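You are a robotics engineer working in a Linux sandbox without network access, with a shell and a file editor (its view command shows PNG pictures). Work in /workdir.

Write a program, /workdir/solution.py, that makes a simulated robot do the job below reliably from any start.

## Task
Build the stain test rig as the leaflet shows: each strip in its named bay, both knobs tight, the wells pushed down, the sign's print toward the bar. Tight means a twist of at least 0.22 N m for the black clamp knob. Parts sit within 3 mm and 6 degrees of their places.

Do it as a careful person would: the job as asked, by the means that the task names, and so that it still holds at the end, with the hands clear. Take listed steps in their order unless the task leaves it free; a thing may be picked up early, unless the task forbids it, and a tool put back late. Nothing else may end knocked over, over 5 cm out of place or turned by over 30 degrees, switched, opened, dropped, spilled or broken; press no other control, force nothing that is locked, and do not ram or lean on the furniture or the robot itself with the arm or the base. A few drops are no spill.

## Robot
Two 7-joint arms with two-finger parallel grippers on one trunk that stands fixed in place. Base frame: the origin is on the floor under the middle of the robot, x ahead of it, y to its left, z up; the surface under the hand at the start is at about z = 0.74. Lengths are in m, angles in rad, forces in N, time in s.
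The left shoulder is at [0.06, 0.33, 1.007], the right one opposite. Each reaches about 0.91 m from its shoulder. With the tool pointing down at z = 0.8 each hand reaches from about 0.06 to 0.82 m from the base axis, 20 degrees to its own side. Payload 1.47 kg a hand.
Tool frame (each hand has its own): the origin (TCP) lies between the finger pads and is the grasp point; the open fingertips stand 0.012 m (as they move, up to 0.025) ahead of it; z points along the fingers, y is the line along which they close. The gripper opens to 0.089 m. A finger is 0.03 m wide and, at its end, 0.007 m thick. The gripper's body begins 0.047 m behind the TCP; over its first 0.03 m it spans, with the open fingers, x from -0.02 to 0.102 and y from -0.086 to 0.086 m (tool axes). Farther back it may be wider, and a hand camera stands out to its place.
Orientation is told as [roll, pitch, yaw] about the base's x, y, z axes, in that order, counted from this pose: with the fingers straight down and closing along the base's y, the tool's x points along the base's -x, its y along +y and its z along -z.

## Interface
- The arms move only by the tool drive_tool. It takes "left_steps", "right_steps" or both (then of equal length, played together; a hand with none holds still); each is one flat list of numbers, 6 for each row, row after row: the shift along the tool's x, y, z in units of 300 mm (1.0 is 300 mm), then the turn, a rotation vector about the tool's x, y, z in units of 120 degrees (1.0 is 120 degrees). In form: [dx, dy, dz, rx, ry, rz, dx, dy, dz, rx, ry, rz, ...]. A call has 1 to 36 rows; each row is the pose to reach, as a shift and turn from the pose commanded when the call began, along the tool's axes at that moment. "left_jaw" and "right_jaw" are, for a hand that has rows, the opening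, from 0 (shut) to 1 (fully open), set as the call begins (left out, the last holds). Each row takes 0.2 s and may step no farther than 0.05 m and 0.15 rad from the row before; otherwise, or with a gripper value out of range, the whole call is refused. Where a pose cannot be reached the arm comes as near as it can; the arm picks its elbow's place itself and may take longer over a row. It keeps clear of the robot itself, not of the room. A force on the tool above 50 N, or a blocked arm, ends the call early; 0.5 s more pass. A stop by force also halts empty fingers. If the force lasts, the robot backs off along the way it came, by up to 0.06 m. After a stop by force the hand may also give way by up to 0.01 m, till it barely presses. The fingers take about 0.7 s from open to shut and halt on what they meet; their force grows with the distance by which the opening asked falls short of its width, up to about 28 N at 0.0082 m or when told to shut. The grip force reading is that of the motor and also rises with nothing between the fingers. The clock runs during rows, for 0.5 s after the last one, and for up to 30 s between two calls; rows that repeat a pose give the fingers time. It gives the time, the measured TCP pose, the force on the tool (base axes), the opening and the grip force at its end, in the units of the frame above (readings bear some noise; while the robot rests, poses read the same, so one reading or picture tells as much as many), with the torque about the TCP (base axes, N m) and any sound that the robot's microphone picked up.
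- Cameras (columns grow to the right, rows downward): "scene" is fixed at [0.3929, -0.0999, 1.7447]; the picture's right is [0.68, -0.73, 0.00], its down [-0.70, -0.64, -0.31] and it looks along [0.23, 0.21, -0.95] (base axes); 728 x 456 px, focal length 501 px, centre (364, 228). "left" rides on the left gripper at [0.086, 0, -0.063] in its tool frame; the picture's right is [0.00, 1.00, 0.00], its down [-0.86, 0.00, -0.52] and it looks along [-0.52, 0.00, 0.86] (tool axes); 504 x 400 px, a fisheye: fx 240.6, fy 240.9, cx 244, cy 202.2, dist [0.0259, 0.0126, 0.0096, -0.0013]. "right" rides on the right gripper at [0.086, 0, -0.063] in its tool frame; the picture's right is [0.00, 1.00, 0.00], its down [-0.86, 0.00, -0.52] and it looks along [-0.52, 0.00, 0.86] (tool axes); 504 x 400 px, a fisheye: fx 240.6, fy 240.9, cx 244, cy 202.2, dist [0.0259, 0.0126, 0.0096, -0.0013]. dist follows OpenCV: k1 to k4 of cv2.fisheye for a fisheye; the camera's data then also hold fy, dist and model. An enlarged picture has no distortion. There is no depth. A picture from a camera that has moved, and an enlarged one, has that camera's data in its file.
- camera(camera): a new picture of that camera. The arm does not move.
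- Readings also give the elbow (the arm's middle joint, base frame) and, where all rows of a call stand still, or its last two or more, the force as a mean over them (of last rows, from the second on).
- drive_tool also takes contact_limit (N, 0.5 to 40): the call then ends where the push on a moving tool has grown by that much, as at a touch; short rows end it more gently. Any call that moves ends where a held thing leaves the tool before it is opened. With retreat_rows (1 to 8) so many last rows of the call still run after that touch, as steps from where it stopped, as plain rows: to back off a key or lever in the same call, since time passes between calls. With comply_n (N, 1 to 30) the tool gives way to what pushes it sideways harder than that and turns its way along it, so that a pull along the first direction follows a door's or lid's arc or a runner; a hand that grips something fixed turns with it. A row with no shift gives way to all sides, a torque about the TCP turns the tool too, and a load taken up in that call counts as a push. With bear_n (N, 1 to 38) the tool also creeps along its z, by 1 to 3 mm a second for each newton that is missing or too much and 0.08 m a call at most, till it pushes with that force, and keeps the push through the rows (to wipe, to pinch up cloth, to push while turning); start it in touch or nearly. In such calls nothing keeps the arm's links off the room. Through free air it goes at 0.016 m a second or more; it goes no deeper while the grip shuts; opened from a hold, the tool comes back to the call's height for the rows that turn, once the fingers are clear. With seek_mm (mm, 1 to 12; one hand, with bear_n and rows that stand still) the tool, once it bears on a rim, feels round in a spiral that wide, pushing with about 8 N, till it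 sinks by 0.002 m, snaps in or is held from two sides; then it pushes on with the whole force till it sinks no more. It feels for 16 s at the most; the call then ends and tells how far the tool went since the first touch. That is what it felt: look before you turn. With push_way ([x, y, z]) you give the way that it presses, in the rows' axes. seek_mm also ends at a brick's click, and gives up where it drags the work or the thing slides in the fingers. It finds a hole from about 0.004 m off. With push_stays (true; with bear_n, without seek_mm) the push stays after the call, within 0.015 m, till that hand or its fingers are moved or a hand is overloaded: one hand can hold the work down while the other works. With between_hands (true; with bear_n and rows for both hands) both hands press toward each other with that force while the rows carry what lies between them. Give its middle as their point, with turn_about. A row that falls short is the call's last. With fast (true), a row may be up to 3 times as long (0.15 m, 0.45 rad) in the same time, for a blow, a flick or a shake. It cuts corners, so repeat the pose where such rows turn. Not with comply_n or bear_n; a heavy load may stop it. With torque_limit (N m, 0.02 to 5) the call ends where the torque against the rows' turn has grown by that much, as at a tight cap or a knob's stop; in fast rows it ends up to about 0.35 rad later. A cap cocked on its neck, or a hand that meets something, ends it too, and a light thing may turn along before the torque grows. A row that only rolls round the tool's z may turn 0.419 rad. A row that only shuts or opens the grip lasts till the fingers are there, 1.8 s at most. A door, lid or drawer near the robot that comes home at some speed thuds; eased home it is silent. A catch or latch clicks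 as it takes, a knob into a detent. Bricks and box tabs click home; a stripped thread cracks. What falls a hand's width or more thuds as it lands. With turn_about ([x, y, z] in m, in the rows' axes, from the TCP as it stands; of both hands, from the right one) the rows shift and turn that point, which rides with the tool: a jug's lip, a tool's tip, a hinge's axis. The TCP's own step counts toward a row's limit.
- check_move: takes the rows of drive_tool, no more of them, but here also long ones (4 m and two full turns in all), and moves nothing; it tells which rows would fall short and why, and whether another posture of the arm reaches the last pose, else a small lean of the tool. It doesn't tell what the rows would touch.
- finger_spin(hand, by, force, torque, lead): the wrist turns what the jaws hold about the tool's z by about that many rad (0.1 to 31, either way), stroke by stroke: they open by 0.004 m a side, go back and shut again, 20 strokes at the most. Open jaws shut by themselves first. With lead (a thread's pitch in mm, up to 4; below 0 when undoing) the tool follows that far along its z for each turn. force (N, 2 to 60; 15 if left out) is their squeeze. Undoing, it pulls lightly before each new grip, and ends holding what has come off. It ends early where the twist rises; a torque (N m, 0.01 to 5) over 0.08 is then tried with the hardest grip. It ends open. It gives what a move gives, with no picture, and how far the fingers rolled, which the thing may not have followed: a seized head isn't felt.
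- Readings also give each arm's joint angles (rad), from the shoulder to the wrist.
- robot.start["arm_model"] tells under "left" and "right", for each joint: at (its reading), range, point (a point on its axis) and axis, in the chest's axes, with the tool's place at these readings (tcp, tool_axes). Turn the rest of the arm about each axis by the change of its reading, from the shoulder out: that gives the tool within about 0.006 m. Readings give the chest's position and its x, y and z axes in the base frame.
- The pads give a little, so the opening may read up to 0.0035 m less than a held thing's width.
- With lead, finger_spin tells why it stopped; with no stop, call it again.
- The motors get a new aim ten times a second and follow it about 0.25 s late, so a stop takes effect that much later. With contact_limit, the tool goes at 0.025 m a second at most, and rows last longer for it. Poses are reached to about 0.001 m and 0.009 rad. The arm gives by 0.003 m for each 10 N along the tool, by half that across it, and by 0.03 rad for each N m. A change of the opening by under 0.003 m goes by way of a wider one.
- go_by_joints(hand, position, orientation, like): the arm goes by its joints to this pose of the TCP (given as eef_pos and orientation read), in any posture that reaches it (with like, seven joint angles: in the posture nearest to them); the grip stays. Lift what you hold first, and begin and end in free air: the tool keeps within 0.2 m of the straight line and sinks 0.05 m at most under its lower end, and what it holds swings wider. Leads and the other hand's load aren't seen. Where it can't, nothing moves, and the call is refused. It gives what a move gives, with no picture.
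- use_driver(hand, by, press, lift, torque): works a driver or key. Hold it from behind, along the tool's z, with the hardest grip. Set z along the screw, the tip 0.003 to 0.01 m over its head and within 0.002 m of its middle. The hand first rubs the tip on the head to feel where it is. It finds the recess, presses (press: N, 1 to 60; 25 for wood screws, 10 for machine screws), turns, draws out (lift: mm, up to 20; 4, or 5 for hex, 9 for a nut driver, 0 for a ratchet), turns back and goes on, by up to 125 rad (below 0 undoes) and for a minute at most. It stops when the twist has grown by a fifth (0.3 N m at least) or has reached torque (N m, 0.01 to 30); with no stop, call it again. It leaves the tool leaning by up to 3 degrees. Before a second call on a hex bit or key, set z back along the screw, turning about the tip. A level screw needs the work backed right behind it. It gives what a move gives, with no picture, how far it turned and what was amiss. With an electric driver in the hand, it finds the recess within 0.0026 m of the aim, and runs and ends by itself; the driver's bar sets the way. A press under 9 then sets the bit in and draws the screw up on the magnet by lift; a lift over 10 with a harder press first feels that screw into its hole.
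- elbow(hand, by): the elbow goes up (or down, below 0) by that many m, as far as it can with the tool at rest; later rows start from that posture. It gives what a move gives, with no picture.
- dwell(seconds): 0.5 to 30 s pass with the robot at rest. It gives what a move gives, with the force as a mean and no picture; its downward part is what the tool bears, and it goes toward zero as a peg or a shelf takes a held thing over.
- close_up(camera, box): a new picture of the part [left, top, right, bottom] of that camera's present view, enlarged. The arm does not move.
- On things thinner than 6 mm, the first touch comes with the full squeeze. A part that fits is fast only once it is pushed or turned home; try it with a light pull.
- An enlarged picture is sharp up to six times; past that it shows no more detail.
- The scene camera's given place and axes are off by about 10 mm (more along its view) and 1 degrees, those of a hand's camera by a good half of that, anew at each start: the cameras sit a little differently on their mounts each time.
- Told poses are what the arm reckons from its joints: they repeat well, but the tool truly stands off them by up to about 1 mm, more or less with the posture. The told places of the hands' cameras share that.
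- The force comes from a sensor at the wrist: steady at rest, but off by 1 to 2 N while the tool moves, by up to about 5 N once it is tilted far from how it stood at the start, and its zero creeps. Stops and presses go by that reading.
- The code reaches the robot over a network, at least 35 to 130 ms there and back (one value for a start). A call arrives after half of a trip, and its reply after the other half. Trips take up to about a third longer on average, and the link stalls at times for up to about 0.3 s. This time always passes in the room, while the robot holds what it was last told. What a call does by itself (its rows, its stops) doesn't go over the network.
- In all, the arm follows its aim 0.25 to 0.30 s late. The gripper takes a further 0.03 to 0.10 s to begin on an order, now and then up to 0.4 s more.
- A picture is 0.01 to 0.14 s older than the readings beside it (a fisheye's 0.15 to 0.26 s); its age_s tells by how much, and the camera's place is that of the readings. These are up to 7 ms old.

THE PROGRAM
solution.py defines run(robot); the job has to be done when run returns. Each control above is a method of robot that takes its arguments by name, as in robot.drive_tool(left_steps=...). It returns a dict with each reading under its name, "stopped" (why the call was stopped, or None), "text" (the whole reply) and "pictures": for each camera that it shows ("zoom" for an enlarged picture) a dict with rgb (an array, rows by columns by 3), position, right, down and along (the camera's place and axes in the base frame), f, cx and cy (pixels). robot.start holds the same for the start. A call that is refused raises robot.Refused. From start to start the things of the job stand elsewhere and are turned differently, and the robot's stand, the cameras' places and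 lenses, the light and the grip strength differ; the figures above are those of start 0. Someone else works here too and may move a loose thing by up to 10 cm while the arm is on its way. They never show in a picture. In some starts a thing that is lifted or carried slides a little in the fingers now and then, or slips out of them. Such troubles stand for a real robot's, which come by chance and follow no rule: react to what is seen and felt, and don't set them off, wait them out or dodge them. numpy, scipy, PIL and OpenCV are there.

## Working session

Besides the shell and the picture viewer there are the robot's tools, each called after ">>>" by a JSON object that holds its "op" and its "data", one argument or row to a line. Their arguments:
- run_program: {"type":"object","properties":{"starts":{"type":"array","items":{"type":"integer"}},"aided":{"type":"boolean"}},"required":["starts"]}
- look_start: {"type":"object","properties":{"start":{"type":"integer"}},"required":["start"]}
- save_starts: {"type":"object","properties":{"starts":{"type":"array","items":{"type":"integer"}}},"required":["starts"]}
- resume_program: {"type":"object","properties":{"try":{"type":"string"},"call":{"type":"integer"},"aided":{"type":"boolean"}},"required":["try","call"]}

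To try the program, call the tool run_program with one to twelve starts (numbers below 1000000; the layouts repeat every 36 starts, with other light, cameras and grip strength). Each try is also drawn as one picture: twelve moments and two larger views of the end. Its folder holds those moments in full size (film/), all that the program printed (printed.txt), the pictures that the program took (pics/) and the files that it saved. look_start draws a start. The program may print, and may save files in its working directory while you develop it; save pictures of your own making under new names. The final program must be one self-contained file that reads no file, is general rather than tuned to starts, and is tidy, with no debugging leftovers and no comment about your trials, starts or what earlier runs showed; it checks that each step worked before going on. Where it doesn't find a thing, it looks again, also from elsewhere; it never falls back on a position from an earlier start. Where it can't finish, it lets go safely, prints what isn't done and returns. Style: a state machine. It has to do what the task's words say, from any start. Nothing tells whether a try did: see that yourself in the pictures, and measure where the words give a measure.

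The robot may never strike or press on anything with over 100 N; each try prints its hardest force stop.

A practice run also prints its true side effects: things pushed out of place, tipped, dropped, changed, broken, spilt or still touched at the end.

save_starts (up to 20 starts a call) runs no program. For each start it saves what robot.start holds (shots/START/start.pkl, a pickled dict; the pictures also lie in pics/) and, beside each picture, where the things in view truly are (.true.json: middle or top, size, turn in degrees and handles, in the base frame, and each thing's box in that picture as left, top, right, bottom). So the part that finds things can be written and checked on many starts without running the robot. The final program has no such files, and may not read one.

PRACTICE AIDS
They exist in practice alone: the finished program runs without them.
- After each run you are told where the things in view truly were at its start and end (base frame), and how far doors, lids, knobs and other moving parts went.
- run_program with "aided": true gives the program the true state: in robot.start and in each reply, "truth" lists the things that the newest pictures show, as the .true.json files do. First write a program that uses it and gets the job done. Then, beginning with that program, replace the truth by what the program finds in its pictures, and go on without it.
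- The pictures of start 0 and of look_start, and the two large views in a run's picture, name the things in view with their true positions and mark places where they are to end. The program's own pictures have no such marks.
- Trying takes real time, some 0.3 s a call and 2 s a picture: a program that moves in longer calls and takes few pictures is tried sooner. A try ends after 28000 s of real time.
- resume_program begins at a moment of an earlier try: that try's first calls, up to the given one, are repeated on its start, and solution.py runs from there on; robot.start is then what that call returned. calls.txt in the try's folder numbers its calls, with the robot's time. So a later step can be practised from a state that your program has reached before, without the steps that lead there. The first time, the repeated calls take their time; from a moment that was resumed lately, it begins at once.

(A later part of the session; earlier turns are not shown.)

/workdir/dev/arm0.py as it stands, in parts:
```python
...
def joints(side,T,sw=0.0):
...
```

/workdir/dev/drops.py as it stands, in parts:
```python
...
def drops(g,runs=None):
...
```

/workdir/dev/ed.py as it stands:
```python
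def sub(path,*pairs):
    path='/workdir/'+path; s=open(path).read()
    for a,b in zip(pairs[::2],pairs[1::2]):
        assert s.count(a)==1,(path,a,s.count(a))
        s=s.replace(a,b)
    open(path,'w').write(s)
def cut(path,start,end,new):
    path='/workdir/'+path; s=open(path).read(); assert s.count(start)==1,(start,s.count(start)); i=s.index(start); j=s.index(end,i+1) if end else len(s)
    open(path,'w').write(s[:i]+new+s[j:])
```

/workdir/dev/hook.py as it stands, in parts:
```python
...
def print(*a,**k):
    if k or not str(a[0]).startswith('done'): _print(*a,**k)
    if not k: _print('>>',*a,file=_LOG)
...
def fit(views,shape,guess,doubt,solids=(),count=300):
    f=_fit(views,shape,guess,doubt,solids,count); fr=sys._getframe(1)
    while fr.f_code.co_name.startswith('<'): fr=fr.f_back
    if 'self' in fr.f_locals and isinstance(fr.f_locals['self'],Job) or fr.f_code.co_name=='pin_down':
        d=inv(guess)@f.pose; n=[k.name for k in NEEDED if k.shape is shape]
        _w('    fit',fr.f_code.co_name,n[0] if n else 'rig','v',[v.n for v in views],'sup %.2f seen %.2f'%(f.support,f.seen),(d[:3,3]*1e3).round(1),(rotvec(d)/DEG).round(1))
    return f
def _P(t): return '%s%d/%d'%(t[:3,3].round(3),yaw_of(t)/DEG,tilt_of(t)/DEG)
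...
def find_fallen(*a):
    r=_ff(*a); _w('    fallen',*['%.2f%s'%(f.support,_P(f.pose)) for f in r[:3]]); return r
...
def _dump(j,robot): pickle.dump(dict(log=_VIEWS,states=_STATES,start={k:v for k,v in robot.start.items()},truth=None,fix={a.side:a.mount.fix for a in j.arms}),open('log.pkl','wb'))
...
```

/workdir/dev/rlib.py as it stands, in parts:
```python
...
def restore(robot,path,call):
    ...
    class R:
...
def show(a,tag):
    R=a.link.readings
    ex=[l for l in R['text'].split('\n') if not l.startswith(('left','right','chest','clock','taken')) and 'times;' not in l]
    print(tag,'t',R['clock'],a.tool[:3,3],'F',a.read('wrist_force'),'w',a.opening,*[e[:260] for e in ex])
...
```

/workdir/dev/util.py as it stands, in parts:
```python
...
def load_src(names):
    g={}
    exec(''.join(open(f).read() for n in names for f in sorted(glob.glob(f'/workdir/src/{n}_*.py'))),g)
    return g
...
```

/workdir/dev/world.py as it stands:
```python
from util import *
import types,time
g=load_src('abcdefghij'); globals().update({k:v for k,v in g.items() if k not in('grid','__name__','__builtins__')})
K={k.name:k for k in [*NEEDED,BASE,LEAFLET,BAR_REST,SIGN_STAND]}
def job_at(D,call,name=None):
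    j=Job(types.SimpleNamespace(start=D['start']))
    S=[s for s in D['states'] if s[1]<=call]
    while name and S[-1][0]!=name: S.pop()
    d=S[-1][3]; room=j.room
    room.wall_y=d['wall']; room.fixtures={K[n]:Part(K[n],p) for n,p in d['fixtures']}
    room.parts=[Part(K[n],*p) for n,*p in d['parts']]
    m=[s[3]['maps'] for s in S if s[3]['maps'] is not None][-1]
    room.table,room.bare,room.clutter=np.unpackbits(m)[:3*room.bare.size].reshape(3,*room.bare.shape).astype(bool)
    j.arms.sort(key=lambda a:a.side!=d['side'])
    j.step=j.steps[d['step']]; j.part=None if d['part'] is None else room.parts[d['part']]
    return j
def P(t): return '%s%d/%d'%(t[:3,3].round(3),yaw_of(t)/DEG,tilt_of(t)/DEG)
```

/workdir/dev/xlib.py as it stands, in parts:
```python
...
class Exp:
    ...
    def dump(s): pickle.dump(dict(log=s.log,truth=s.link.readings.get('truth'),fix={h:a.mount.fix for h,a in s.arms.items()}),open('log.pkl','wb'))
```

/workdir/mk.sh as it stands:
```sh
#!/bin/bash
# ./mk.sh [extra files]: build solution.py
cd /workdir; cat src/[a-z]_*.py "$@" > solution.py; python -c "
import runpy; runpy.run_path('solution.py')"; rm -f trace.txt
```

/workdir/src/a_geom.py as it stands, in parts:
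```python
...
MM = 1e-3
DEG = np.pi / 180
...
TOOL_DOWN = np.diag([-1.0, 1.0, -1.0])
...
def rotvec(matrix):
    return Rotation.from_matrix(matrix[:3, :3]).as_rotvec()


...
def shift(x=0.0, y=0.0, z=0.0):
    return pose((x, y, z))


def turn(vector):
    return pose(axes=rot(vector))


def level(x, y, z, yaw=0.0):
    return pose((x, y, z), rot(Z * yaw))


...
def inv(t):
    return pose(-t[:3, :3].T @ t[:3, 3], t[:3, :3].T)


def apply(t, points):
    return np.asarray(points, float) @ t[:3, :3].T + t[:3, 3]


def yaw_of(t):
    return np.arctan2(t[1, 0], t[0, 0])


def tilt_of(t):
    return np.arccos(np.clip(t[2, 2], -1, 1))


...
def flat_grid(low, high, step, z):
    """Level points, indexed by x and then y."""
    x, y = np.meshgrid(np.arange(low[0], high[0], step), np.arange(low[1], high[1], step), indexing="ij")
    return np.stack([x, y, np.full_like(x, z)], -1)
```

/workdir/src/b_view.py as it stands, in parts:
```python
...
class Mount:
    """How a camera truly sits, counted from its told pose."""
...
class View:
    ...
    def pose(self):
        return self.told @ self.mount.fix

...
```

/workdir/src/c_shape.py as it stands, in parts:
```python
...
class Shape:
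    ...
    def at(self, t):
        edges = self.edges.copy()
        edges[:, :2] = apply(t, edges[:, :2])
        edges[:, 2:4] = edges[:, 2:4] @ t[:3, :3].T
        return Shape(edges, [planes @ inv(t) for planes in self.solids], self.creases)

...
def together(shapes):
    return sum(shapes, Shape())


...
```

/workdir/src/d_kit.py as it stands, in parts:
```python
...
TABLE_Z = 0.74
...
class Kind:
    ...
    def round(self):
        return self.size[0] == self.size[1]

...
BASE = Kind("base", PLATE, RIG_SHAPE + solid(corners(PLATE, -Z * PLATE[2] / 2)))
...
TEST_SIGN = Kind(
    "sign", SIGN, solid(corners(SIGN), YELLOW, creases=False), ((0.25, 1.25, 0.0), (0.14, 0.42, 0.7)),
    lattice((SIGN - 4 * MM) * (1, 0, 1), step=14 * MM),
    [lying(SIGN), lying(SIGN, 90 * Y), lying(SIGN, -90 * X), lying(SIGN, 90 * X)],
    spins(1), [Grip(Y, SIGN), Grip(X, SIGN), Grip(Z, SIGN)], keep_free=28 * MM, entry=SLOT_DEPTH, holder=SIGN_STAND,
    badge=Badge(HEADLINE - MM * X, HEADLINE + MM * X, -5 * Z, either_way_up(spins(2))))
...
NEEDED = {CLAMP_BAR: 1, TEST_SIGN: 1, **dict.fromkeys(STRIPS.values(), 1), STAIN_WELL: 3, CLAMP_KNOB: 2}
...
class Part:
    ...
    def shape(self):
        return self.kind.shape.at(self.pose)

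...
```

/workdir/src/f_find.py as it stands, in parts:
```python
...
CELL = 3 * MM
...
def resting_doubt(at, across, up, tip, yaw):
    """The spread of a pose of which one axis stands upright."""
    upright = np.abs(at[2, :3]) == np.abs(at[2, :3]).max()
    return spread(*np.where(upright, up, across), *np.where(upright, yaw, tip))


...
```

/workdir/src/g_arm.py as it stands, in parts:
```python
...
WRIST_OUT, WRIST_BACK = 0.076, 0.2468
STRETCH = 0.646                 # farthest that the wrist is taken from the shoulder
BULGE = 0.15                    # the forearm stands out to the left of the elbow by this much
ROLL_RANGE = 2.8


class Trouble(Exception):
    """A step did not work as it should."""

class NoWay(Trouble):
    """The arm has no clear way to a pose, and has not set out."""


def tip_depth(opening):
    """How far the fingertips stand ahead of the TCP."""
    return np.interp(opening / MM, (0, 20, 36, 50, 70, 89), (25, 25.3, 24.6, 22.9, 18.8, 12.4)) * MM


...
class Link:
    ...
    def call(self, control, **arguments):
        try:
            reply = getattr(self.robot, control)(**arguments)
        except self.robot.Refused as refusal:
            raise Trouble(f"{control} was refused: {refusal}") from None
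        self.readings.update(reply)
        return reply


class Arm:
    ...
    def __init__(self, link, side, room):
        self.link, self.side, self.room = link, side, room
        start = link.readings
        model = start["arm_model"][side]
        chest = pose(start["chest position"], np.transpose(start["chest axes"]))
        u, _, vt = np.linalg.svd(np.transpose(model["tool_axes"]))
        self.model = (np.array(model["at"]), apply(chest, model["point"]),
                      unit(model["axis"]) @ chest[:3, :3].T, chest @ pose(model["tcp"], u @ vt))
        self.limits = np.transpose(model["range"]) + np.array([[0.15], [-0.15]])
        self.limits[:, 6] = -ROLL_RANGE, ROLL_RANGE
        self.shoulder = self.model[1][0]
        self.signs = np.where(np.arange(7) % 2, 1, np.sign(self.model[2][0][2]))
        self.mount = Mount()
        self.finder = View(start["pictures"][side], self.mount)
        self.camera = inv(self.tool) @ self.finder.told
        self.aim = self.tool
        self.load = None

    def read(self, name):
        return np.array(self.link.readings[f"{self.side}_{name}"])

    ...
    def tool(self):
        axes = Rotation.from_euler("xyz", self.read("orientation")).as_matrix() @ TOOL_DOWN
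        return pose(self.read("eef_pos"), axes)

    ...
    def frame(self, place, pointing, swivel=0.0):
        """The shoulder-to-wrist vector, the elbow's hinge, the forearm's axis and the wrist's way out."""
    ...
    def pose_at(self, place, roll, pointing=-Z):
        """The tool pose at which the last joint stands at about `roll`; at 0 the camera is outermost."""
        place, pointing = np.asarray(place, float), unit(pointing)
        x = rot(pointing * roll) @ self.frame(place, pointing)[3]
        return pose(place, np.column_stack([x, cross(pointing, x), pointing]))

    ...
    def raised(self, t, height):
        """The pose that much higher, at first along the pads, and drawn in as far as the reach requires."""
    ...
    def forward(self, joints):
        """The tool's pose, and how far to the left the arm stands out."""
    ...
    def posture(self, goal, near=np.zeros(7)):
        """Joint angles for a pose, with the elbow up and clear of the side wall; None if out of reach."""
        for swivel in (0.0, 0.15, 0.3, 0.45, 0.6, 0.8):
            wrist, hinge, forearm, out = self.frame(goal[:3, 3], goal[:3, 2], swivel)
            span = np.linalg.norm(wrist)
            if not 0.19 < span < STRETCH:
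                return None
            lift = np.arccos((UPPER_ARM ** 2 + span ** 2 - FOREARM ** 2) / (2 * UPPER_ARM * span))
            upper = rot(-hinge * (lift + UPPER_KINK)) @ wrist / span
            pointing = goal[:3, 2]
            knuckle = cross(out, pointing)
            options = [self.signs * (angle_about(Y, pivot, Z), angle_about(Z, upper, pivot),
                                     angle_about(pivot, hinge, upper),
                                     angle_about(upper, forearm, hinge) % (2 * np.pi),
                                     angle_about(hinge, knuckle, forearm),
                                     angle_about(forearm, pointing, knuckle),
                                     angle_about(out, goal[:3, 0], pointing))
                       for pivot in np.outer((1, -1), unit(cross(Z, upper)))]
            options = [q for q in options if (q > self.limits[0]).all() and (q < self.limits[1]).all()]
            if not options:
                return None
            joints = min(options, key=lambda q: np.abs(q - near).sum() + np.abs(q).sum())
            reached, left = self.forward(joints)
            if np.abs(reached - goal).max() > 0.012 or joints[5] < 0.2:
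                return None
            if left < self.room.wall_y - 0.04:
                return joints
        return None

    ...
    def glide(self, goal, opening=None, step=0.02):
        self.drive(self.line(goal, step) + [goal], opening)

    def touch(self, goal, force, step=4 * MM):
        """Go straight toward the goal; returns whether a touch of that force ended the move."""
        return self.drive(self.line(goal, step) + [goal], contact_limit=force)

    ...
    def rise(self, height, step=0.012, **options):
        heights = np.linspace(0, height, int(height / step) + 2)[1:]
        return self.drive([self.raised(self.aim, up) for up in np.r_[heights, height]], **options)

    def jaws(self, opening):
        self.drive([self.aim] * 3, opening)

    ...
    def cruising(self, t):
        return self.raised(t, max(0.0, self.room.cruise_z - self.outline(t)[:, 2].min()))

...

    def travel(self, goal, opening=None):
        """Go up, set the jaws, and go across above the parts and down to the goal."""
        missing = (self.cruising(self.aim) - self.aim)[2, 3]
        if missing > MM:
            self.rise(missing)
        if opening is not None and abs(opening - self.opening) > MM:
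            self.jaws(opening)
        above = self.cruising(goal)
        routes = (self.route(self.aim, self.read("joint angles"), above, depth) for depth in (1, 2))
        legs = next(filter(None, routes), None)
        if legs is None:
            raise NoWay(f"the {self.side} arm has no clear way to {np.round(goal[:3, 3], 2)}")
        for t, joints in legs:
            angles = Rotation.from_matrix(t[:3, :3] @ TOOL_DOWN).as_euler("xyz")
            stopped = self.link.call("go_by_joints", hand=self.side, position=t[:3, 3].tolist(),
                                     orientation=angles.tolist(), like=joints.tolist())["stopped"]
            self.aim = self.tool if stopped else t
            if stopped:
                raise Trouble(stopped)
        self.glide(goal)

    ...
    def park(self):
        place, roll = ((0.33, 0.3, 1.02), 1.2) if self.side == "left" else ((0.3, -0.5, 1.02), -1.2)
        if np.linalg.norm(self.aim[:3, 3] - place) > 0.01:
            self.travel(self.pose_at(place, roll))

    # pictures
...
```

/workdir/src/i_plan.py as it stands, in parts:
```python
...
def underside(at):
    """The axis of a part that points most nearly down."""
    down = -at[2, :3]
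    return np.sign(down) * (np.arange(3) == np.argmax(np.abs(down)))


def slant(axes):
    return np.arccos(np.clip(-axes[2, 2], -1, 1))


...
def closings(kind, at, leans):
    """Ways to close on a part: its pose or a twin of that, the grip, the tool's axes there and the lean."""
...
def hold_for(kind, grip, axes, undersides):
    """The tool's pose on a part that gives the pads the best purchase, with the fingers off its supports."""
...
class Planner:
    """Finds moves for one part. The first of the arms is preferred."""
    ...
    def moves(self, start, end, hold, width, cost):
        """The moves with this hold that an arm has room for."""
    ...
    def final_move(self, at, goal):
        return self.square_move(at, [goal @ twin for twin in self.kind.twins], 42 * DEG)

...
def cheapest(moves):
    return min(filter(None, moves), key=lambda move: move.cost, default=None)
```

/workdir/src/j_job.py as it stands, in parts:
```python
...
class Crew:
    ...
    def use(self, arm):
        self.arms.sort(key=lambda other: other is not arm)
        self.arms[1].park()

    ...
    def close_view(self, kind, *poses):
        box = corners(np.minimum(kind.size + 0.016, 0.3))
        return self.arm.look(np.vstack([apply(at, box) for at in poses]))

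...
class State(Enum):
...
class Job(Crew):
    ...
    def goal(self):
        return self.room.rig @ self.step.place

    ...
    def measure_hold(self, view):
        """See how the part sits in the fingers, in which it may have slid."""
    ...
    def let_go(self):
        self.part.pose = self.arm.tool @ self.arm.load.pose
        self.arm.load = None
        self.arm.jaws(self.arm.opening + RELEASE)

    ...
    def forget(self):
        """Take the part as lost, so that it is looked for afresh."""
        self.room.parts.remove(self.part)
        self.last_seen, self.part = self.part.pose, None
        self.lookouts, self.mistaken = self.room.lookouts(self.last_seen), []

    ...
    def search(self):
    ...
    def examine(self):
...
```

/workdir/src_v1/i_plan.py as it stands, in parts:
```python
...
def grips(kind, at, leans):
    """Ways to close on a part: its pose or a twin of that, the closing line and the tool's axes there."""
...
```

```bash
cd /workdir && cat > dev/f2.py <<'EOF'
from drops import *
import time
g=load_src('abcdef'); globals().update({k:v for k,v in g.items() if k not in('grid','__name__','__builtins__')}); K={k.name:k for k in NEEDED}; ims=[]; OUT=[]
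for name,D,d,V,t in drops(g,[int(a) for a in sys.argv[2:]]):
    kind=K[d['kind']]
    first=[s for s in D['states'] if s[0]=='choose'][0][3]
    things=[Part(K[n],p) for n,p,b in d['parts']]+[Part(BASE,d['rig'])]+D['fallen']+[Part(K[n].holder,level(*p[:2,3],TABLE_Z,yaw_of(p))) for n,p,b in first['parts'] if K[n].holder]
    known=together(p.shape for p in things if np.linalg.norm(p.pose[:3,3]-d['place'])<.35)
    G=flat_grid(d['place'][:2]-.2,d['place'][:2]+.2,CELL,TABLE_Z); P=np.vstack([p.skin for p in things]); c=np.rint((P[:,:2]-G[0,0,:2])/CELL).astype(int); ok=((c>=0)&(c<G.shape[:2])).all(1)
    H=G[...,2].copy(); np.maximum.at(H,tuple(c[ok].T),P[ok,2]); G[...,2]=ndimage.grey_dilation(H,5)
    floor=G[(np.linalg.norm(G[...,:2]-d['place'][:2],axis=-1)<.2)&(G[...,0]<.82)]
    t0=time.time(); fs=find_fallen(V,kind,known,floor); t1=time.time(); f=fs[0]
    e=lambda f:np.linalg.norm(f.pose[:3,3]-t['centre'])*1e3 if t else 999
    print(name,kind.name[:5],'err %.0f tilt %.0f/%s z %.0f sup %.2f'%(e(f),tilt_of(f.pose)/DEG,t and t['tilt'],(f.pose[2,3]-TABLE_Z)*1e3,f.support),end=' | ',flush=True)
    if e(f)<10:
        OUT.append((name,kind.name,f.pose,[(p.kind.name,p.pose) for p in things],[b for *_,b in d['parts']]))
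        D['fallen'].append(Part(kind,f.pose))
pickle.dump(OUT,open('dev/falls%s.pkl'%sys.argv[1],'wb'))
EOF
cd /workdir && (OMP_NUM_THREADS=1 python dev/f2.py a 4 5 6 7 > /tmp/a.txt & OMP_NUM_THREADS=1 python dev/f2.py b 8 9 10 11 > /tmp/b.txt; wait; cat /tmp/a.txt /tmp/b.txt)
```

```text
4.0 clamp err 0 tilt 0/0 z 45 sup 0.87 | 4.1 knob err 1 tilt 1/0 z 25 sup 0.77 | 4.2 knob err 1 tilt 1/0 z 25 sup 0.92 | 4.3 well err 0 tilt 180/0 z 68 sup 0.93 | 4.4 well err 2 tilt 60/60 z 20 sup 0.85 | 4.5 well err 1 tilt 0/0 z 68 sup 0.97 | 4.6 sign err 2 tilt 106/75 z 10 sup 0.99 | 5.0 plast err 1 tilt 1/0 z 11 sup 0.93 | 5.1 clamp err 1 tilt 24/24 z 39 sup 0.94 | 5.2 knob err 1 tilt 171/172 z 13 sup 0.78 | 5.3 knob err 999 tilt 28/None z 117 sup 0.51 | 5.4 well err 1 tilt 0/0 z 18 sup 0.94 | 5.5 well err 1 tilt 55/55 z 49 sup 0.85 | 5.6 well err 2 tilt 87/90 z 14 sup 0.91 | 5.7 sign err 1 tilt 91/89 z 12 sup 0.98 | 6.0 clamp err 1 tilt 10/11 z 57 sup 0.98 | 6.1 knob err 999 tilt 97/None z 35 sup 0.43 | 6.2 knob err 1 tilt 90/90 z 17 sup 0.82 | 6.3 well err 1 tilt 0/0 z 33 sup 0.88 | 6.4 well err 0 tilt 0/0 z 33 sup 0.93 | 6.5 well err 1 tilt 13/14 z 68 sup 0.96 | 6.6 sign err 1 tilt 88/90 z 1 sup 0.99 | 7.0 plast err 1 tilt 1/0 z 11 sup 0.86 | 7.1 compo err 1 tilt 1/0 z 12 sup 0.96 | 7.2 knob err 1 tilt 0/0 z 12 sup 0.83 | 7.3 knob err 1 tilt 90/90 z 17 sup 0.88 | 7.4 well err 1 tilt 42/42 z 61 sup 0.85 | 7.5 well err 1 tilt 60/60 z 61 sup 0.89 | 7.6 well err 1 tilt 89/90 z 15 sup 0.78 | 7.7 sign err 1 tilt 3/2 z 42 sup 0.75 | 8.0 knob err 1 tilt 89/90 z 18 sup 0.79 | 8.1 knob err 1 tilt 179/180 z 10 sup 0.71 | 8.2 well err 2 tilt 1/180 z 17 sup 0.82 | 8.3 well err 1 tilt 0/0 z 33 sup 0.96 | 8.4 well err 1 tilt 2/180 z 17 sup 0.86 | 8.5 sign err 1 tilt 76/103 z 8 sup 0.99 | 9.0 compo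 err 1 tilt 1/0 z 27 sup 0.82 | 9.1 clamp err 0 tilt 0/0 z 32 sup 0.92 | 9.2 knob err 999 tilt 38/None z 42 sup 0.55 | 9.3 knob err 1 tilt 179/180 z 10 sup 0.89 | 9.4 well err 1 tilt 55/125 z 51 sup 0.78 | 9.5 well err 1 tilt 0/0 z 55 sup 0.96 | 9.6 well err 1 tilt 0/0 z 18 sup 0.95 | 9.7 sign err 1 tilt 42/42 z 22 sup 0.98 | 10.0 plast err 1 tilt 1/180 z 11 sup 0.97 | 10.1 pine  err 1 tilt 1/0 z 33 sup 0.87 | 10.2 compo err 2 tilt 1/0 z 38 sup 0.89 | 10.3 clamp err 1 tilt 17/17 z 48 sup 0.98 | 10.4 knob err 1 tilt 159/160 z 30 sup 0.79 | 10.5 knob err 1 tilt 179/180 z 11 sup 0.88 | 10.6 well err 1 tilt 86/90 z 15 sup 0.72 | 10.7 well err 2 tilt 91/90 z 28 sup 0.75 | 10.8 well err 2 tilt 91/90 z 13 sup 0.77 | 10.9 sign err 2 tilt 91/90 z 9 sup 0.99 | 11.0 knob err 999 tilt 73/None z 26 sup 0.51 | 11.1 knob err 1 tilt 179/180 z 11 sup 0.85 | 11.2 well err 1 tilt 91/90 z 14 sup 0.80 | 11.3 well err 2 tilt 0/0 z 19 sup 0.82 | 11.4 well err 1 tilt 91/90 z 14 sup 0.82 | 11.5 sign err 1 tilt 81/80 z 8 sup 0.96 | 
```

```bash
cd /workdir && ls runs/018_start8 runs/018_start8/film; grep -n "plan\|>>" runs/017_start6/trace.txt | sed -n '19,26p;42,50p' | cut -c1-200
```

```text
runs/018_start8:
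calls.txt
film
film.png
out.pkl
pics
printed.txt
solution.py
trace.txt

runs/018_start8/film:
00_0s.png
01_42s.png
02_81s.png
03_116s.png
04_169s.png
05_248s.png
06_346s.png
07_482s.png
08_666s.png
09_780s.png
10_913s.png
11_1034s.png
207:    plan left  slants 2 0 open 19 cost 0.21 [0.612 0.288 0.783]96/1 [0.477 0.086 0.785]11/0 cpu 0.1
216:    plan left relay slants 40 50 open 19 cost 2.97 [0.612 0.288 0.782]-83/177 [0.504 0.262 0.78 ]59/90 cpu 0.4
233:    plan left  slants 50 40 open 19 cost 2.92 [0.504 0.262 0.78 ]175/89 [0.477 0.086 0.785]11/0 cpu 0.1
238:>> sign in its slot, print toward the bar, carry: go_by_joints was refused: it found no way there; nothing moved
249:    plan left  slants 50 40 open 19 cost 2.90 [0.468 0.253 0.781]-155/89 [0.477 0.086 0.785]11/0 cpu 0.1
254:>> sign in its slot, print toward the bar, carry: go_by_joints was refused: it found no way there; nothing moved
265:    plan left  slants 50 40 open 19 cost 2.91 [0.454 0.25  0.781]10/90 [0.477 0.086 0.785]11/0 cpu 0.0
270:>> sign in its slot, print toward the bar, carry: go_by_joints was refused: it found no way there; nothing moved
404:>> sign in its slot, print toward the bar, set_down: stopped (left hand): the held thing left the tool; the commanded pose is now the measured one
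415:    plan right  slants 50 40 open 89 cost 4.55 [0.356 0.157 0.742]-89/89 [0.477 0.086 0.785]11/0 cpu 0.0
417:>> sign in its slot, print toward the bar, approach: go_by_joints was refused: it found no way there; nothing moved
428:    plan right  slants 50 39 open 89 cost 4.52 [0.355 0.158 0.742]-89/88 [0.477 0.086 0.785]11/0 cpu 0.0
430:>> sign in its slot, print toward the bar, approach: go_by_joints was refused: it found no way there; nothing moved
442:    plan right  slants 50 40 open 89 cost 4.55 [0.355 0.157 0.741]-89/89 [0.477 0.086 0.785]11/0 cpu 0.0
444:>> sign in its slot, print toward the bar, approach: go_by_joints was refused: it found no way there; nothing moved
456:    plan right  slants 50 40 open 89 cost 4.63 [0.356 0.157 0.742]90/90 [0.477 0.086 0.785]11/0 cpu 0.0
458:>> sign in its slot, print toward the bar, approach: go_by_joints was refused: it found no way there; nothing moved
```

View /workdir/runs/018_start8/film.png

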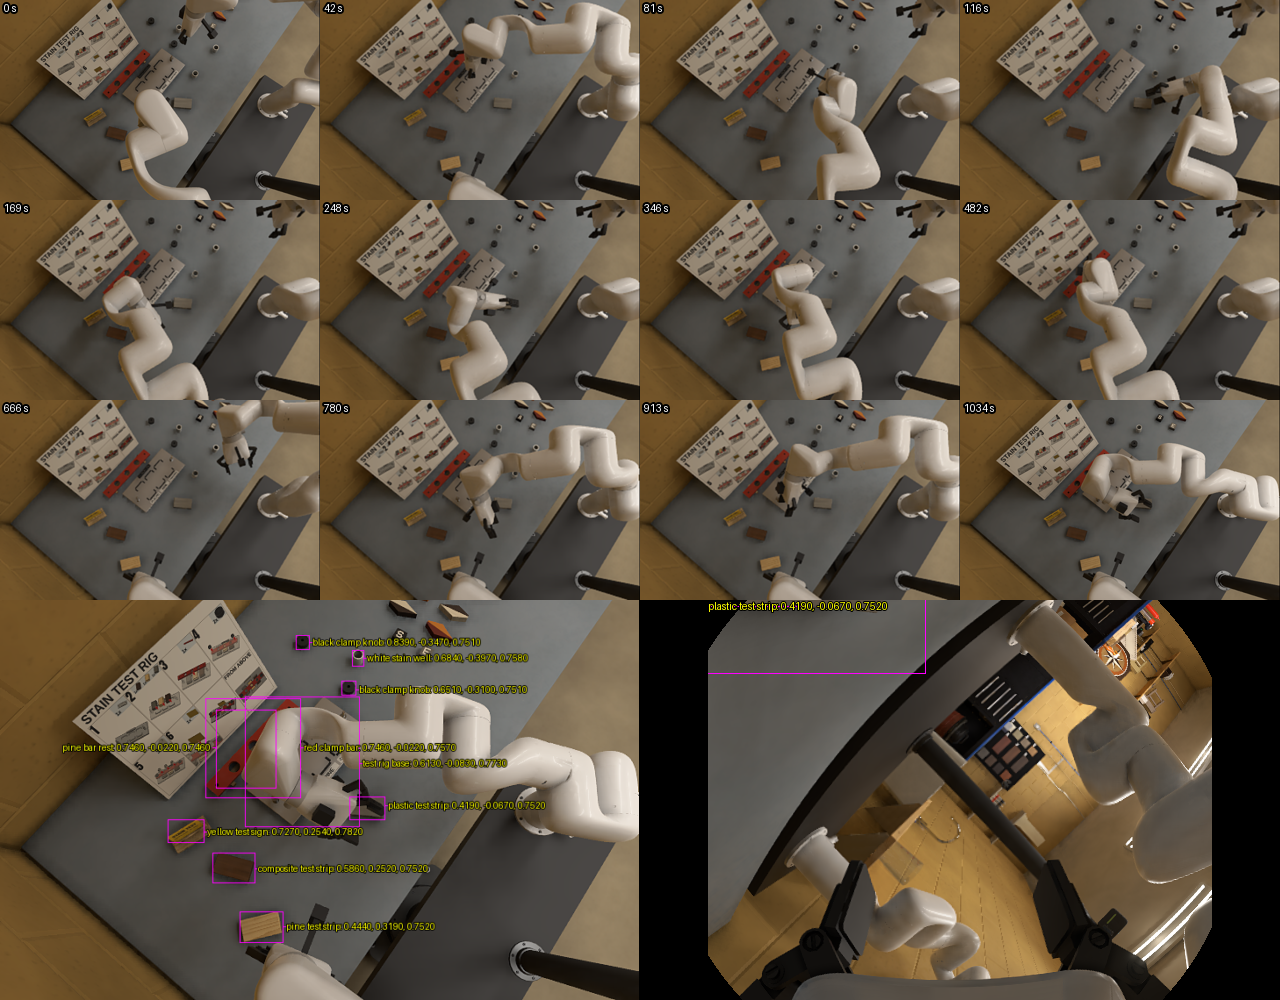

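```bash
cd /workdir && cat > /tmp/t.py <<'EOF'
import sys; sys.path.insert(0,'/workdir/dev')
from world import *
D=pickle.load(open('runs/017_start8/log.pkl','rb')); j=job_at(D,48); A={a.side:a for a in j.arms}
out=pickle.load(open('runs/018_start8/out.pkl','rb')); R=[]
for side,t,q,q2,res,why in out:
    if side!='right' or 'no clear' in res: continue
    a=A[side]; w=a.frame(t[:3,3],t[:3,2])[0]+a.shoulder; b=t[:3,3]-WRIST_BACK*t[:3,2]
    d=[np.linalg.norm(p[:2]-(.33,.3)) for p in (w,b,t[:3,3])]
    R.append((round(min(d[:2]),3),np.round(d,2),w.round(2),res[:2]))
for r in sorted(R,key=lambda r:r[0])[:14]: print(*r)
D=pickle.load(open('runs/017_start6/log.pkl','rb'))
for k,s in enumerate(D['states']):
    if s[0]=='carry' and s[1]>300 and s[1]<420:
        j=job_at(D,s[1],'choose'); m=Planner(j.arms,j.room,j.part).final_move(j.part.pose,j.goal); a=m.arm; a.load=Part(j.kind,inv(m.hold))
        t0=a.cruising(m.start@m.hold); t1=a.cruising(m.end@m.hold); q0=a.posture(t0); q1=a.posture(t1,q0); print(s[1],j.room.wall_y,q0,q1)
        print(np.array([a.forward(q0+(q1-q0)*u)[0][:3,3] for u in np.linspace(0,1,5)]).round(3).tolist())
EOF
python /tmp/t.py; grep -n "refused" runs/017_start6/calls.txt | head -3; sed -n '345,356p' runs/017_start6/calls.txt | cut -c1-330
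```

```text
0.103 [0.17 0.1  0.26] [0.29 0.14 1.11] go
0.111 [0.13 0.11 0.29] [0.39 0.19 1.09] go
0.139 [0.21 0.14 0.23] [0.3  0.09 1.15] go
0.142 [0.14 0.15 0.24] [0.42 0.19 1.13] go
0.147 [0.2  0.15 0.18] [0.2  0.15 1.1 ] ok
0.15 [0.15 0.17 0.32] [0.44 0.19 1.04] ok
0.17 [0.17 0.19 0.37] [0.45 0.18 1.06] ok
0.179 [0.22 0.18 0.39] [0.34 0.08 1.07] ok
0.192 [0.23 0.19 0.22] [0.13 0.18 1.07] ok
0.196 [0.22 0.2  0.17] [0.41 0.09 1.15] ok
0.197 [0.24 0.2  0.3 ] [0.17 0.12 1.08] ok
0.198 [0.27 0.2  0.21] [0.35 0.03 1.09] ok
0.217 [0.27 0.22 0.36] [0.34 0.03 1.14] ok
0.225 [0.25 0.23 0.46] [0.28 0.06 1.05] ok
362 0.5880000000000003 [ 0.5801  0.1146 -0.      2.3205 -1.0289  1.1004  2.3221] [ 0.6662 -0.0371  0.      2.4487 -1.1637  0.5604 -1.3031]
[[0.491, 0.238, 0.883], [0.494, 0.201, 0.882], [0.492, 0.163, 0.884], [0.485, 0.124, 0.888], [0.471, 0.085, 0.895]]
403 0.5880000000000003 [ 0.6558  0.0467  0.      2.3984 -0.986   1.1382  2.3633] [ 0.6658 -0.0387 -0.      2.4483 -1.1578  0.5605 -1.3093]
[[0.454, 0.229, 0.884], [0.467, 0.195, 0.882], [0.474, 0.159, 0.883], [0.475, 0.122, 0.888], [0.471, 0.085, 0.895]]
345 854.9 s drive_tool
346 855.0 s close_up
347 855.1 s camera
348 858.3 s go_by_joints
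349 859.3 s drive_tool
350 859.4 s close_up
351 859.5 s camera
352 862.1 s go_by_joints
353 863.1 s drive_tool
354 863.2 s close_up
355 865.1 s drive_tool
356 866.7 s go_by_joints
```

```bash
cd /workdir && cat > dev/x12.py <<'EOF'

def run(robot):
    j=restore(robot,'017_start6',362); a=j.arm
    D=pickle.load(open('/workdir/runs/017_start6/log.pkl','rb')); d=[s for s in D['states'] if s[1]==362 and s[0]=='carry'][0][3]
    a.load=Part(TEST_SIGN,d['load']); show(a,'start')
    def go(t,q,tag):
        ang=Rotation.from_matrix(t[:3,:3]@TOOL_DOWN).as_euler('xyz'); k={} if q is None else dict(like=list(map(float,q)))
        try: a.link.call('go_by_joints',hand=a.side,position=t[:3,3].tolist(),orientation=ang.tolist(),**k); a.aim=t; print(tag,'ok',a.read('joint angles')); return True
        except Trouble as e: print(tag,str(e)[-40:]); return False
    m=(a.cruising(a.aim)-a.aim)[2,3]
    if m>MM: a.rise(m)
    t0,q0=a.aim,a.read('joint angles'); t1=a.cruising(j.goal@inv(a.load.pose)); q1=a.posture(t1,q0); print(q0,q1,a.camera[:3,3],(t1@a.camera)[:3,3],(t0@a.camera)[:3,3])
    if go(t1,q1,'direct'): go(t0,q0,'back')
    up=shift(z=.04)@t1
    if go(up,a.posture(up,q0),'higher'): go(t0,q0,'back')
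    for u in (.25,.5,.75,1):
        q=q0+(q1-q0)*u; t=a.forward(q)[0]; go(t,q,'part %.2f'%u)
    go(t0,q0,'back whole')
EOF
./mk.sh dev/hook.py dev/rlib.py dev/x12.py
```

```text
(no output)
```

>>> {"op": "resume_program", "data": {
  "try": "017_start6",
  "call": 362,
  "aided": true
}}

```text
start 6: the program ran to its end; ended at 889 s after 9 calls; force stops 0; side effects: rig card is still touched; picture: runs/019_start6/film.png
truly, at the start (base frame, m): test rig base middle [0.492, 0.02, 0.773], turned 12.0 degrees; plastic test strip middle [0.49, 0.369, 0.752], turned 174.0 degrees; pine test strip middle [0.641, 0.445, 0.752], turned 57.0 degrees; composite test strip middle [0.474, 0.2, 0.752], turned 97.0 degrees; red clamp bar middle [0.743, -0.005, 0.757], turned -90.0 degrees; white stain well middle [0.505, -0.156, 0.758], turned 117.0 degrees; white stain well middle [0.739, -0.248, 0.758], turned -20.0 degrees; white stain well middle [0.613, -0.155, 0.758], turned 47.0 degrees; yellow test sign middle [0.613, 0.289, 0.782], turned -84.0 degrees; black clamp knob middle [0.452, -0.225, 0.751], turned 108.0 degrees; black clamp knob middle [0.694, -0.403, 0.751], turned -76.0 degrees; pine card stand middle [0.612, 0.288, 0.752], turned -84.0 degrees; east letter tile middle [0.543, -0.48, 0.75], turned -170.0 degrees; pine bar rest middle [0.743, -0.005, 0.746], turned -90.0 degrees
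truly, at the end (base frame, m): test rig base middle [0.491, 0.02, 0.773], turned 12.0 degrees; plastic test strip middle [0.418, -0.001, 0.767], turned 11.0 degrees; pine test strip middle [0.493, 0.014, 0.767], turned 12.0 degrees; composite test strip middle [0.567, 0.03, 0.767], turned 12.0 degrees; red clamp bar middle [0.492, 0.015, 0.785], turned 12.0 degrees; white stain well middle [0.418, 0.0, 0.798], turned -147.0 degrees; white stain well middle [0.566, 0.031, 0.798], turned 25.0 degrees; white stain well middle [0.491, 0.016, 0.798], turned 68.0 degrees; yellow test sign middle [0.475, 0.086, 0.867], turned 12.0 degrees; black clamp knob middle [0.355, -0.014, 0.801], turned 145.0 degrees; black clamp knob middle [0.629, 0.043, 0.801], turned -60.0 degrees; pine card stand middle [0.611, 0.288, 0.752], turned -84.0 degrees; pine bar rest middle [0.744, -0.005, 0.746], turned -90.0 degrees; east letter tile middle [0.543, -0.48, 0.75], turned -170.0 degrees; orange compass point middle [0.551, -0.56, 0.75], turned 86.0 degrees; cream compass point middle [0.556, -0.639, 0.75], turned -82.0 degrees
start t 879.4 [0.4904 0.2379 0.8207] F [ 0.3  1.1 -2.5] w 0.0033
[ 0.583  0.106 -0.003  2.332 -1.037  1.087  2.323] [ 0.6667 -0.0362 -0.      2.4493 -1.1687  0.5605 -1.2985] [ 0.0866  0.0003 -0.0646] [0.3665 0.0632 0.8894] [0.4941 0.2434 0.9909]
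direct ed: it found no way there; nothing moved
higher ed: it found no way there; nothing moved
part 0.25 ok [ 0.569  0.068  0.035  2.363 -1.072  0.956  1.417]
part 0.50 ok [ 0.559  0.033  0.066  2.393 -1.107  0.824  0.511]
part 0.75 ok [ 0.555 -0.002  0.089  2.423 -1.138  0.688 -0.393]
part 1.00 ok [ 0.564 -0.037  0.103  2.449 -1.157  0.559 -1.304]
back whole ed: it found no way there; nothing moved
```

```bash
cd /workdir
cat > /tmp/e.py <<'EOF'
import sys; sys.path.insert(0,'/workdir/dev')
from ed import *
sub('src/g_arm.py',
'''ROLL_RANGE = 2.8
''','''ROLL_RANGE = 2.8
PARKING = {"left": (0.33, 0.3, 1.02), "right": (0.3, -0.5, 1.02)}
''',
'''class NoWay(Trouble):
    """The arm has no clear way to a pose, and has not set out."""
''','''class NoWay(Trouble):
    """A move is not possible, and the arm has not set out."""
''',
'''            raise Trouble(f"{control} was refused: {refusal}") from None''','''            raise NoWay(f"{control} was refused: {refusal}") from None''',
'''        self.mount = Mount()
        self.finder''','''        self.neighbour = next(np.array(place) for other, place in PARKING.items() if other != side)
        self.mount = Mount()
        self.finder''',
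'''        """Joint angles for a pose, with the elbow up and clear of the side wall; None if out of reach."""
''','''        """Joint angles for a pose, with the elbow up and clear of the wall and the parked arm, or None."""
''',
'''            if not 0.19 < span < STRETCH:
                return None
''','''            beside = np.array([self.shoulder + wrist, apply(goal, -WRIST_BACK * Z)]) - self.neighbour
            if not 0.19 < span < STRETCH or np.linalg.norm(beside[:, :2], axis=1).min() < 0.18:
                return None
''',
'''        for t, joints in legs:
            angles = Rotation.from_matrix(t[:3, :3] @ TOOL_DOWN).as_euler("xyz")
            stopped = self.link.call("go_by_joints", hand=self.side, position=t[:3, 3].tolist(),
                                     orientation=angles.tolist(), like=joints.tolist())["stopped"]
            self.aim = self.tool if stopped else t
            if stopped:
                raise Trouble(stopped)
''','''        for t, joints in legs:
            self.swing(t, joints)
''',
'''    def travel(self, goal, opening=None):
''','''    def swing(self, goal, joints, halvings=2):
        """Go by the joints, in shorter stretches if the robot finds no way for the whole."""
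        angles = Rotation.from_matrix(goal[:3, :3] @ TOOL_DOWN).as_euler("xyz")
        try:
            stopped = self.link.call("go_by_joints", hand=self.side, position=goal[:3, 3].tolist(),
                                     orientation=angles.tolist(), like=joints.tolist())["stopped"]
        except NoWay:
            if not halvings:
                raise
            middle = (self.read("joint angles") + joints) / 2
            self.swing(self.forward(middle)[0], middle, halvings - 1)
            self.swing(goal, joints, halvings - 1)
            return
        self.aim = self.tool if stopped else goal
        if stopped:
            raise Trouble(stopped)

    def travel(self, goal, opening=None):
''',
'''        place, roll = ((0.33, 0.3, 1.02), 1.2) if self.side == "left" else ((0.3, -0.5, 1.02), -1.2)
        if np.linalg.norm(self.aim[:3, 3] - place) > 0.01:
            self.travel(self.pose_at(place, roll))
''','''        if np.linalg.norm(self.aim[:3, 3] - PARKING[self.side]) > 0.01:
            self.travel(self.pose_at(PARKING[self.side], 1.2 * np.sign(self.shoulder[1])))
''')
EOF
python /tmp/e.py && cat > dev/x13.py <<'EOF'

def _flat(j):
    """find the lying sign by the program's own means"""
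    st=State.SEARCH
    while st is State.SEARCH or j.part is None:
        st=j.search()
        if st is State.EXAMINE: j.examine(); j.part=j.part if j.part in j.room.parts else None
    return j.part.pose
def run(robot):
    j=restore(robot,'017_start6',362); a=j.arm
    D=pickle.load(open('/workdir/runs/017_start6/log.pkl','rb')); d=[s for s in D['states'] if s[1]==362 and s[0]=='carry'][0][3]
    a.load=Part(TEST_SIGN,d['load'])
    a.glide(shift(0,.03,-.02)@a.aim@turn(X*.45)); j.let_go(); a.jaws(.06); a.rise(.07); j.forget(); at=_flat(j); print(_P(at)); a=j.arm
    kind=TEST_SIGN; pl=Planner(j.arms,j.room,j.part)
    for grip,sl,first in ((1,0,0),(1,16,0),(2,16,0),(2,24,0),(2,24,1),(1,32,1),(1,50,0),(1,50,1),(2,50,1)):
        pl=Planner(j.arms,j.room,j.part); ms=[]
        for start,gr,axes,lean in closings(kind,at,(0.,)):
            if gr is kind.grips[grip] and abs(slant(start[:3,:3]@axes)/DEG-sl)<3:
                h=hold_for(kind,gr,axes,(underside(start),)*2)
                if h is not None: ms+=pl.moves(start,start,h,gr.width,0)
        m=cheapest(ms)
        if not m: print(grip,sl,'none'); continue
        j.use(m.arm); a=j.arm; tool=m.start@m.hold
        try:
            a.travel(a.raised(tool,.03),m.opening); a.touch(tool,4)
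            if first:
                a.touch(shift(z=-.012)@tool,2.,MM); low=(a.tool-tool)[2,3]
                back=(tip_depth(m.width)-tip_depth(m.opening))*np.cos(sl*DEG); a.glide(shift(z=back)@a.aim)
                print('   table %.1f below plan, back %.1f'%(-low*1e3,back*1e3))
            a.jaws(0); w=a.opening; F=a.read('wrist_force'); a.load=Part(kind,inv(a.tool)@at); t0=a.aim
            a.rise(.036,5*MM); v=j.close_view(kind,a.tool@a.load.pose); j.move=m; p0=a.load.pose; j.measure_hold(v)
            far=a.cruising(a.pose_at((.45,.2,.85),0.,(0,-1,-.7))); a.travel(far); a.travel(a.cruising(t0))
            j.measure_hold(j.close_view(kind,a.tool@a.load.pose)); e=inv(p0)@a.load.pose
            print(grip,sl,first,'held w %.1f->%.1f'%(w*1e3,a.opening*1e3),F,(e[:3,3]*1e3).round(1),(rotvec(e)/DEG).round(1),'view',v.n)
            a.glide(shift(z=.02)@t0); a.touch(t0,4); j.let_go(); a.rise(.07); at=j.part.pose=fit([j.close_view(kind,at)],kind.shape,at,resting_doubt(at,3,.1,.1,3)).pose
        except Trouble as e:
            print(grip,sl,first,'LOST',sys.exc_info()[2].tb_lineno,str(e)[:60],'w %.1f'%(w*1e3),F)
            if a.load: j.let_go()
            j.forget(); at=_flat(j); print('  ',_P(at))
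    _dump(j,robot)
EOF
./mk.sh dev/hook.py dev/rlib.py dev/x13.py
```

```text
(no output)
```

>>> {"op": "resume_program", "data": {
  "try": "017_start6",
  "call": 362
}}

```text
start 6: the program ran to its end; ended at 1172 s after 193 calls; force stops 0; side effects: none; picture: runs/020_start6/film.png
truly, at the start (base frame, m): test rig base middle [0.492, 0.02, 0.773], turned 12.0 degrees; plastic test strip middle [0.49, 0.369, 0.752], turned 174.0 degrees; pine test strip middle [0.641, 0.445, 0.752], turned 57.0 degrees; composite test strip middle [0.474, 0.2, 0.752], turned 97.0 degrees; red clamp bar middle [0.743, -0.005, 0.757], turned -90.0 degrees; white stain well middle [0.505, -0.156, 0.758], turned 117.0 degrees; white stain well middle [0.739, -0.248, 0.758], turned -20.0 degrees; white stain well middle [0.613, -0.155, 0.758], turned 47.0 degrees; yellow test sign middle [0.613, 0.289, 0.782], turned -84.0 degrees; black clamp knob middle [0.452, -0.225, 0.751], turned 108.0 degrees; black clamp knob middle [0.694, -0.403, 0.751], turned -76.0 degrees; pine card stand middle [0.612, 0.288, 0.752], turned -84.0 degrees; east letter tile middle [0.543, -0.48, 0.75], turned -170.0 degrees; pine bar rest middle [0.743, -0.005, 0.746], turned -90.0 degrees
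truly, at the end (base frame, m): test rig base middle [0.491, 0.02, 0.773], turned 12.0 degrees; plastic test strip middle [0.418, -0.001, 0.767], turned 11.0 degrees; pine test strip middle [0.493, 0.014, 0.767], turned 12.0 degrees; composite test strip middle [0.567, 0.03, 0.767], turned 12.0 degrees; red clamp bar middle [0.492, 0.015, 0.785], turned 12.0 degrees; white stain well middle [0.418, 0.0, 0.798], turned -147.0 degrees; white stain well middle [0.566, 0.031, 0.798], turned 25.0 degrees; white stain well middle [0.491, 0.016, 0.798], turned 68.0 degrees; yellow test sign middle [0.562, 0.259, 0.741], turned 168.0 degrees; black clamp knob middle [0.355, -0.014, 0.801], turned 145.0 degrees; black clamp knob middle [0.629, 0.043, 0.801], turned -60.0 degrees; pine card stand middle [0.631, 0.288, 0.752], turned -82.0 degrees; pine bar rest middle [0.744, -0.005, 0.746], turned -90.0 degrees; east letter tile middle [0.543, -0.48, 0.75], turned -170.0 degrees; orange compass point middle [0.551, -0.56, 0.75], turned 86.0 degrees; cream compass point middle [0.556, -0.639, 0.75], turned -82.0 degrees
[0.501 0.295 0.741]163/91
1 0 0 held w 79.5->79.5 [-0.3 -0.4 -0.2] [-0.1 -0.3 -0.2] [ 0.9  0.2 -0.7] view 9
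1 16 0 LOST 2250 stopped in row 4 (left hand): the held thing left the tool;  w 32.1 [-1.8 -0.8 17.4]
   [0.541 0.284 0.743]165/88
2 16 0 LOST 2250 stopped in row 4 (left hand): the held thing left the tool;  w 0.0 [-0.1 -1.   4.9]
   [0.533 0.257 0.742]163/90
2 24 0 LOST 2250 stopped in row 4 (left hand): the held thing left the tool;  w 0.0 [-0.3 -2.1  7.6]
   [0.534 0.27  0.742]164/90
   table 5.6 below plan, back 3.7
2 24 1 held w 60.0->60.0 [-0.5 -1.1 -0.9] [0.7 0.4 0.8] [ 0.1 -0.1 -1.2] view 39
   table 3.5 below plan, back 2.5
1 32 1 LOST 2250 stopped in row 5 (left hand): the held thing left the tool;  w 44.1 [-6.   0.1 15.5]
   [0.561 0.258 0.742]168/91
1 50 none
1 50 none
2 50 none
```

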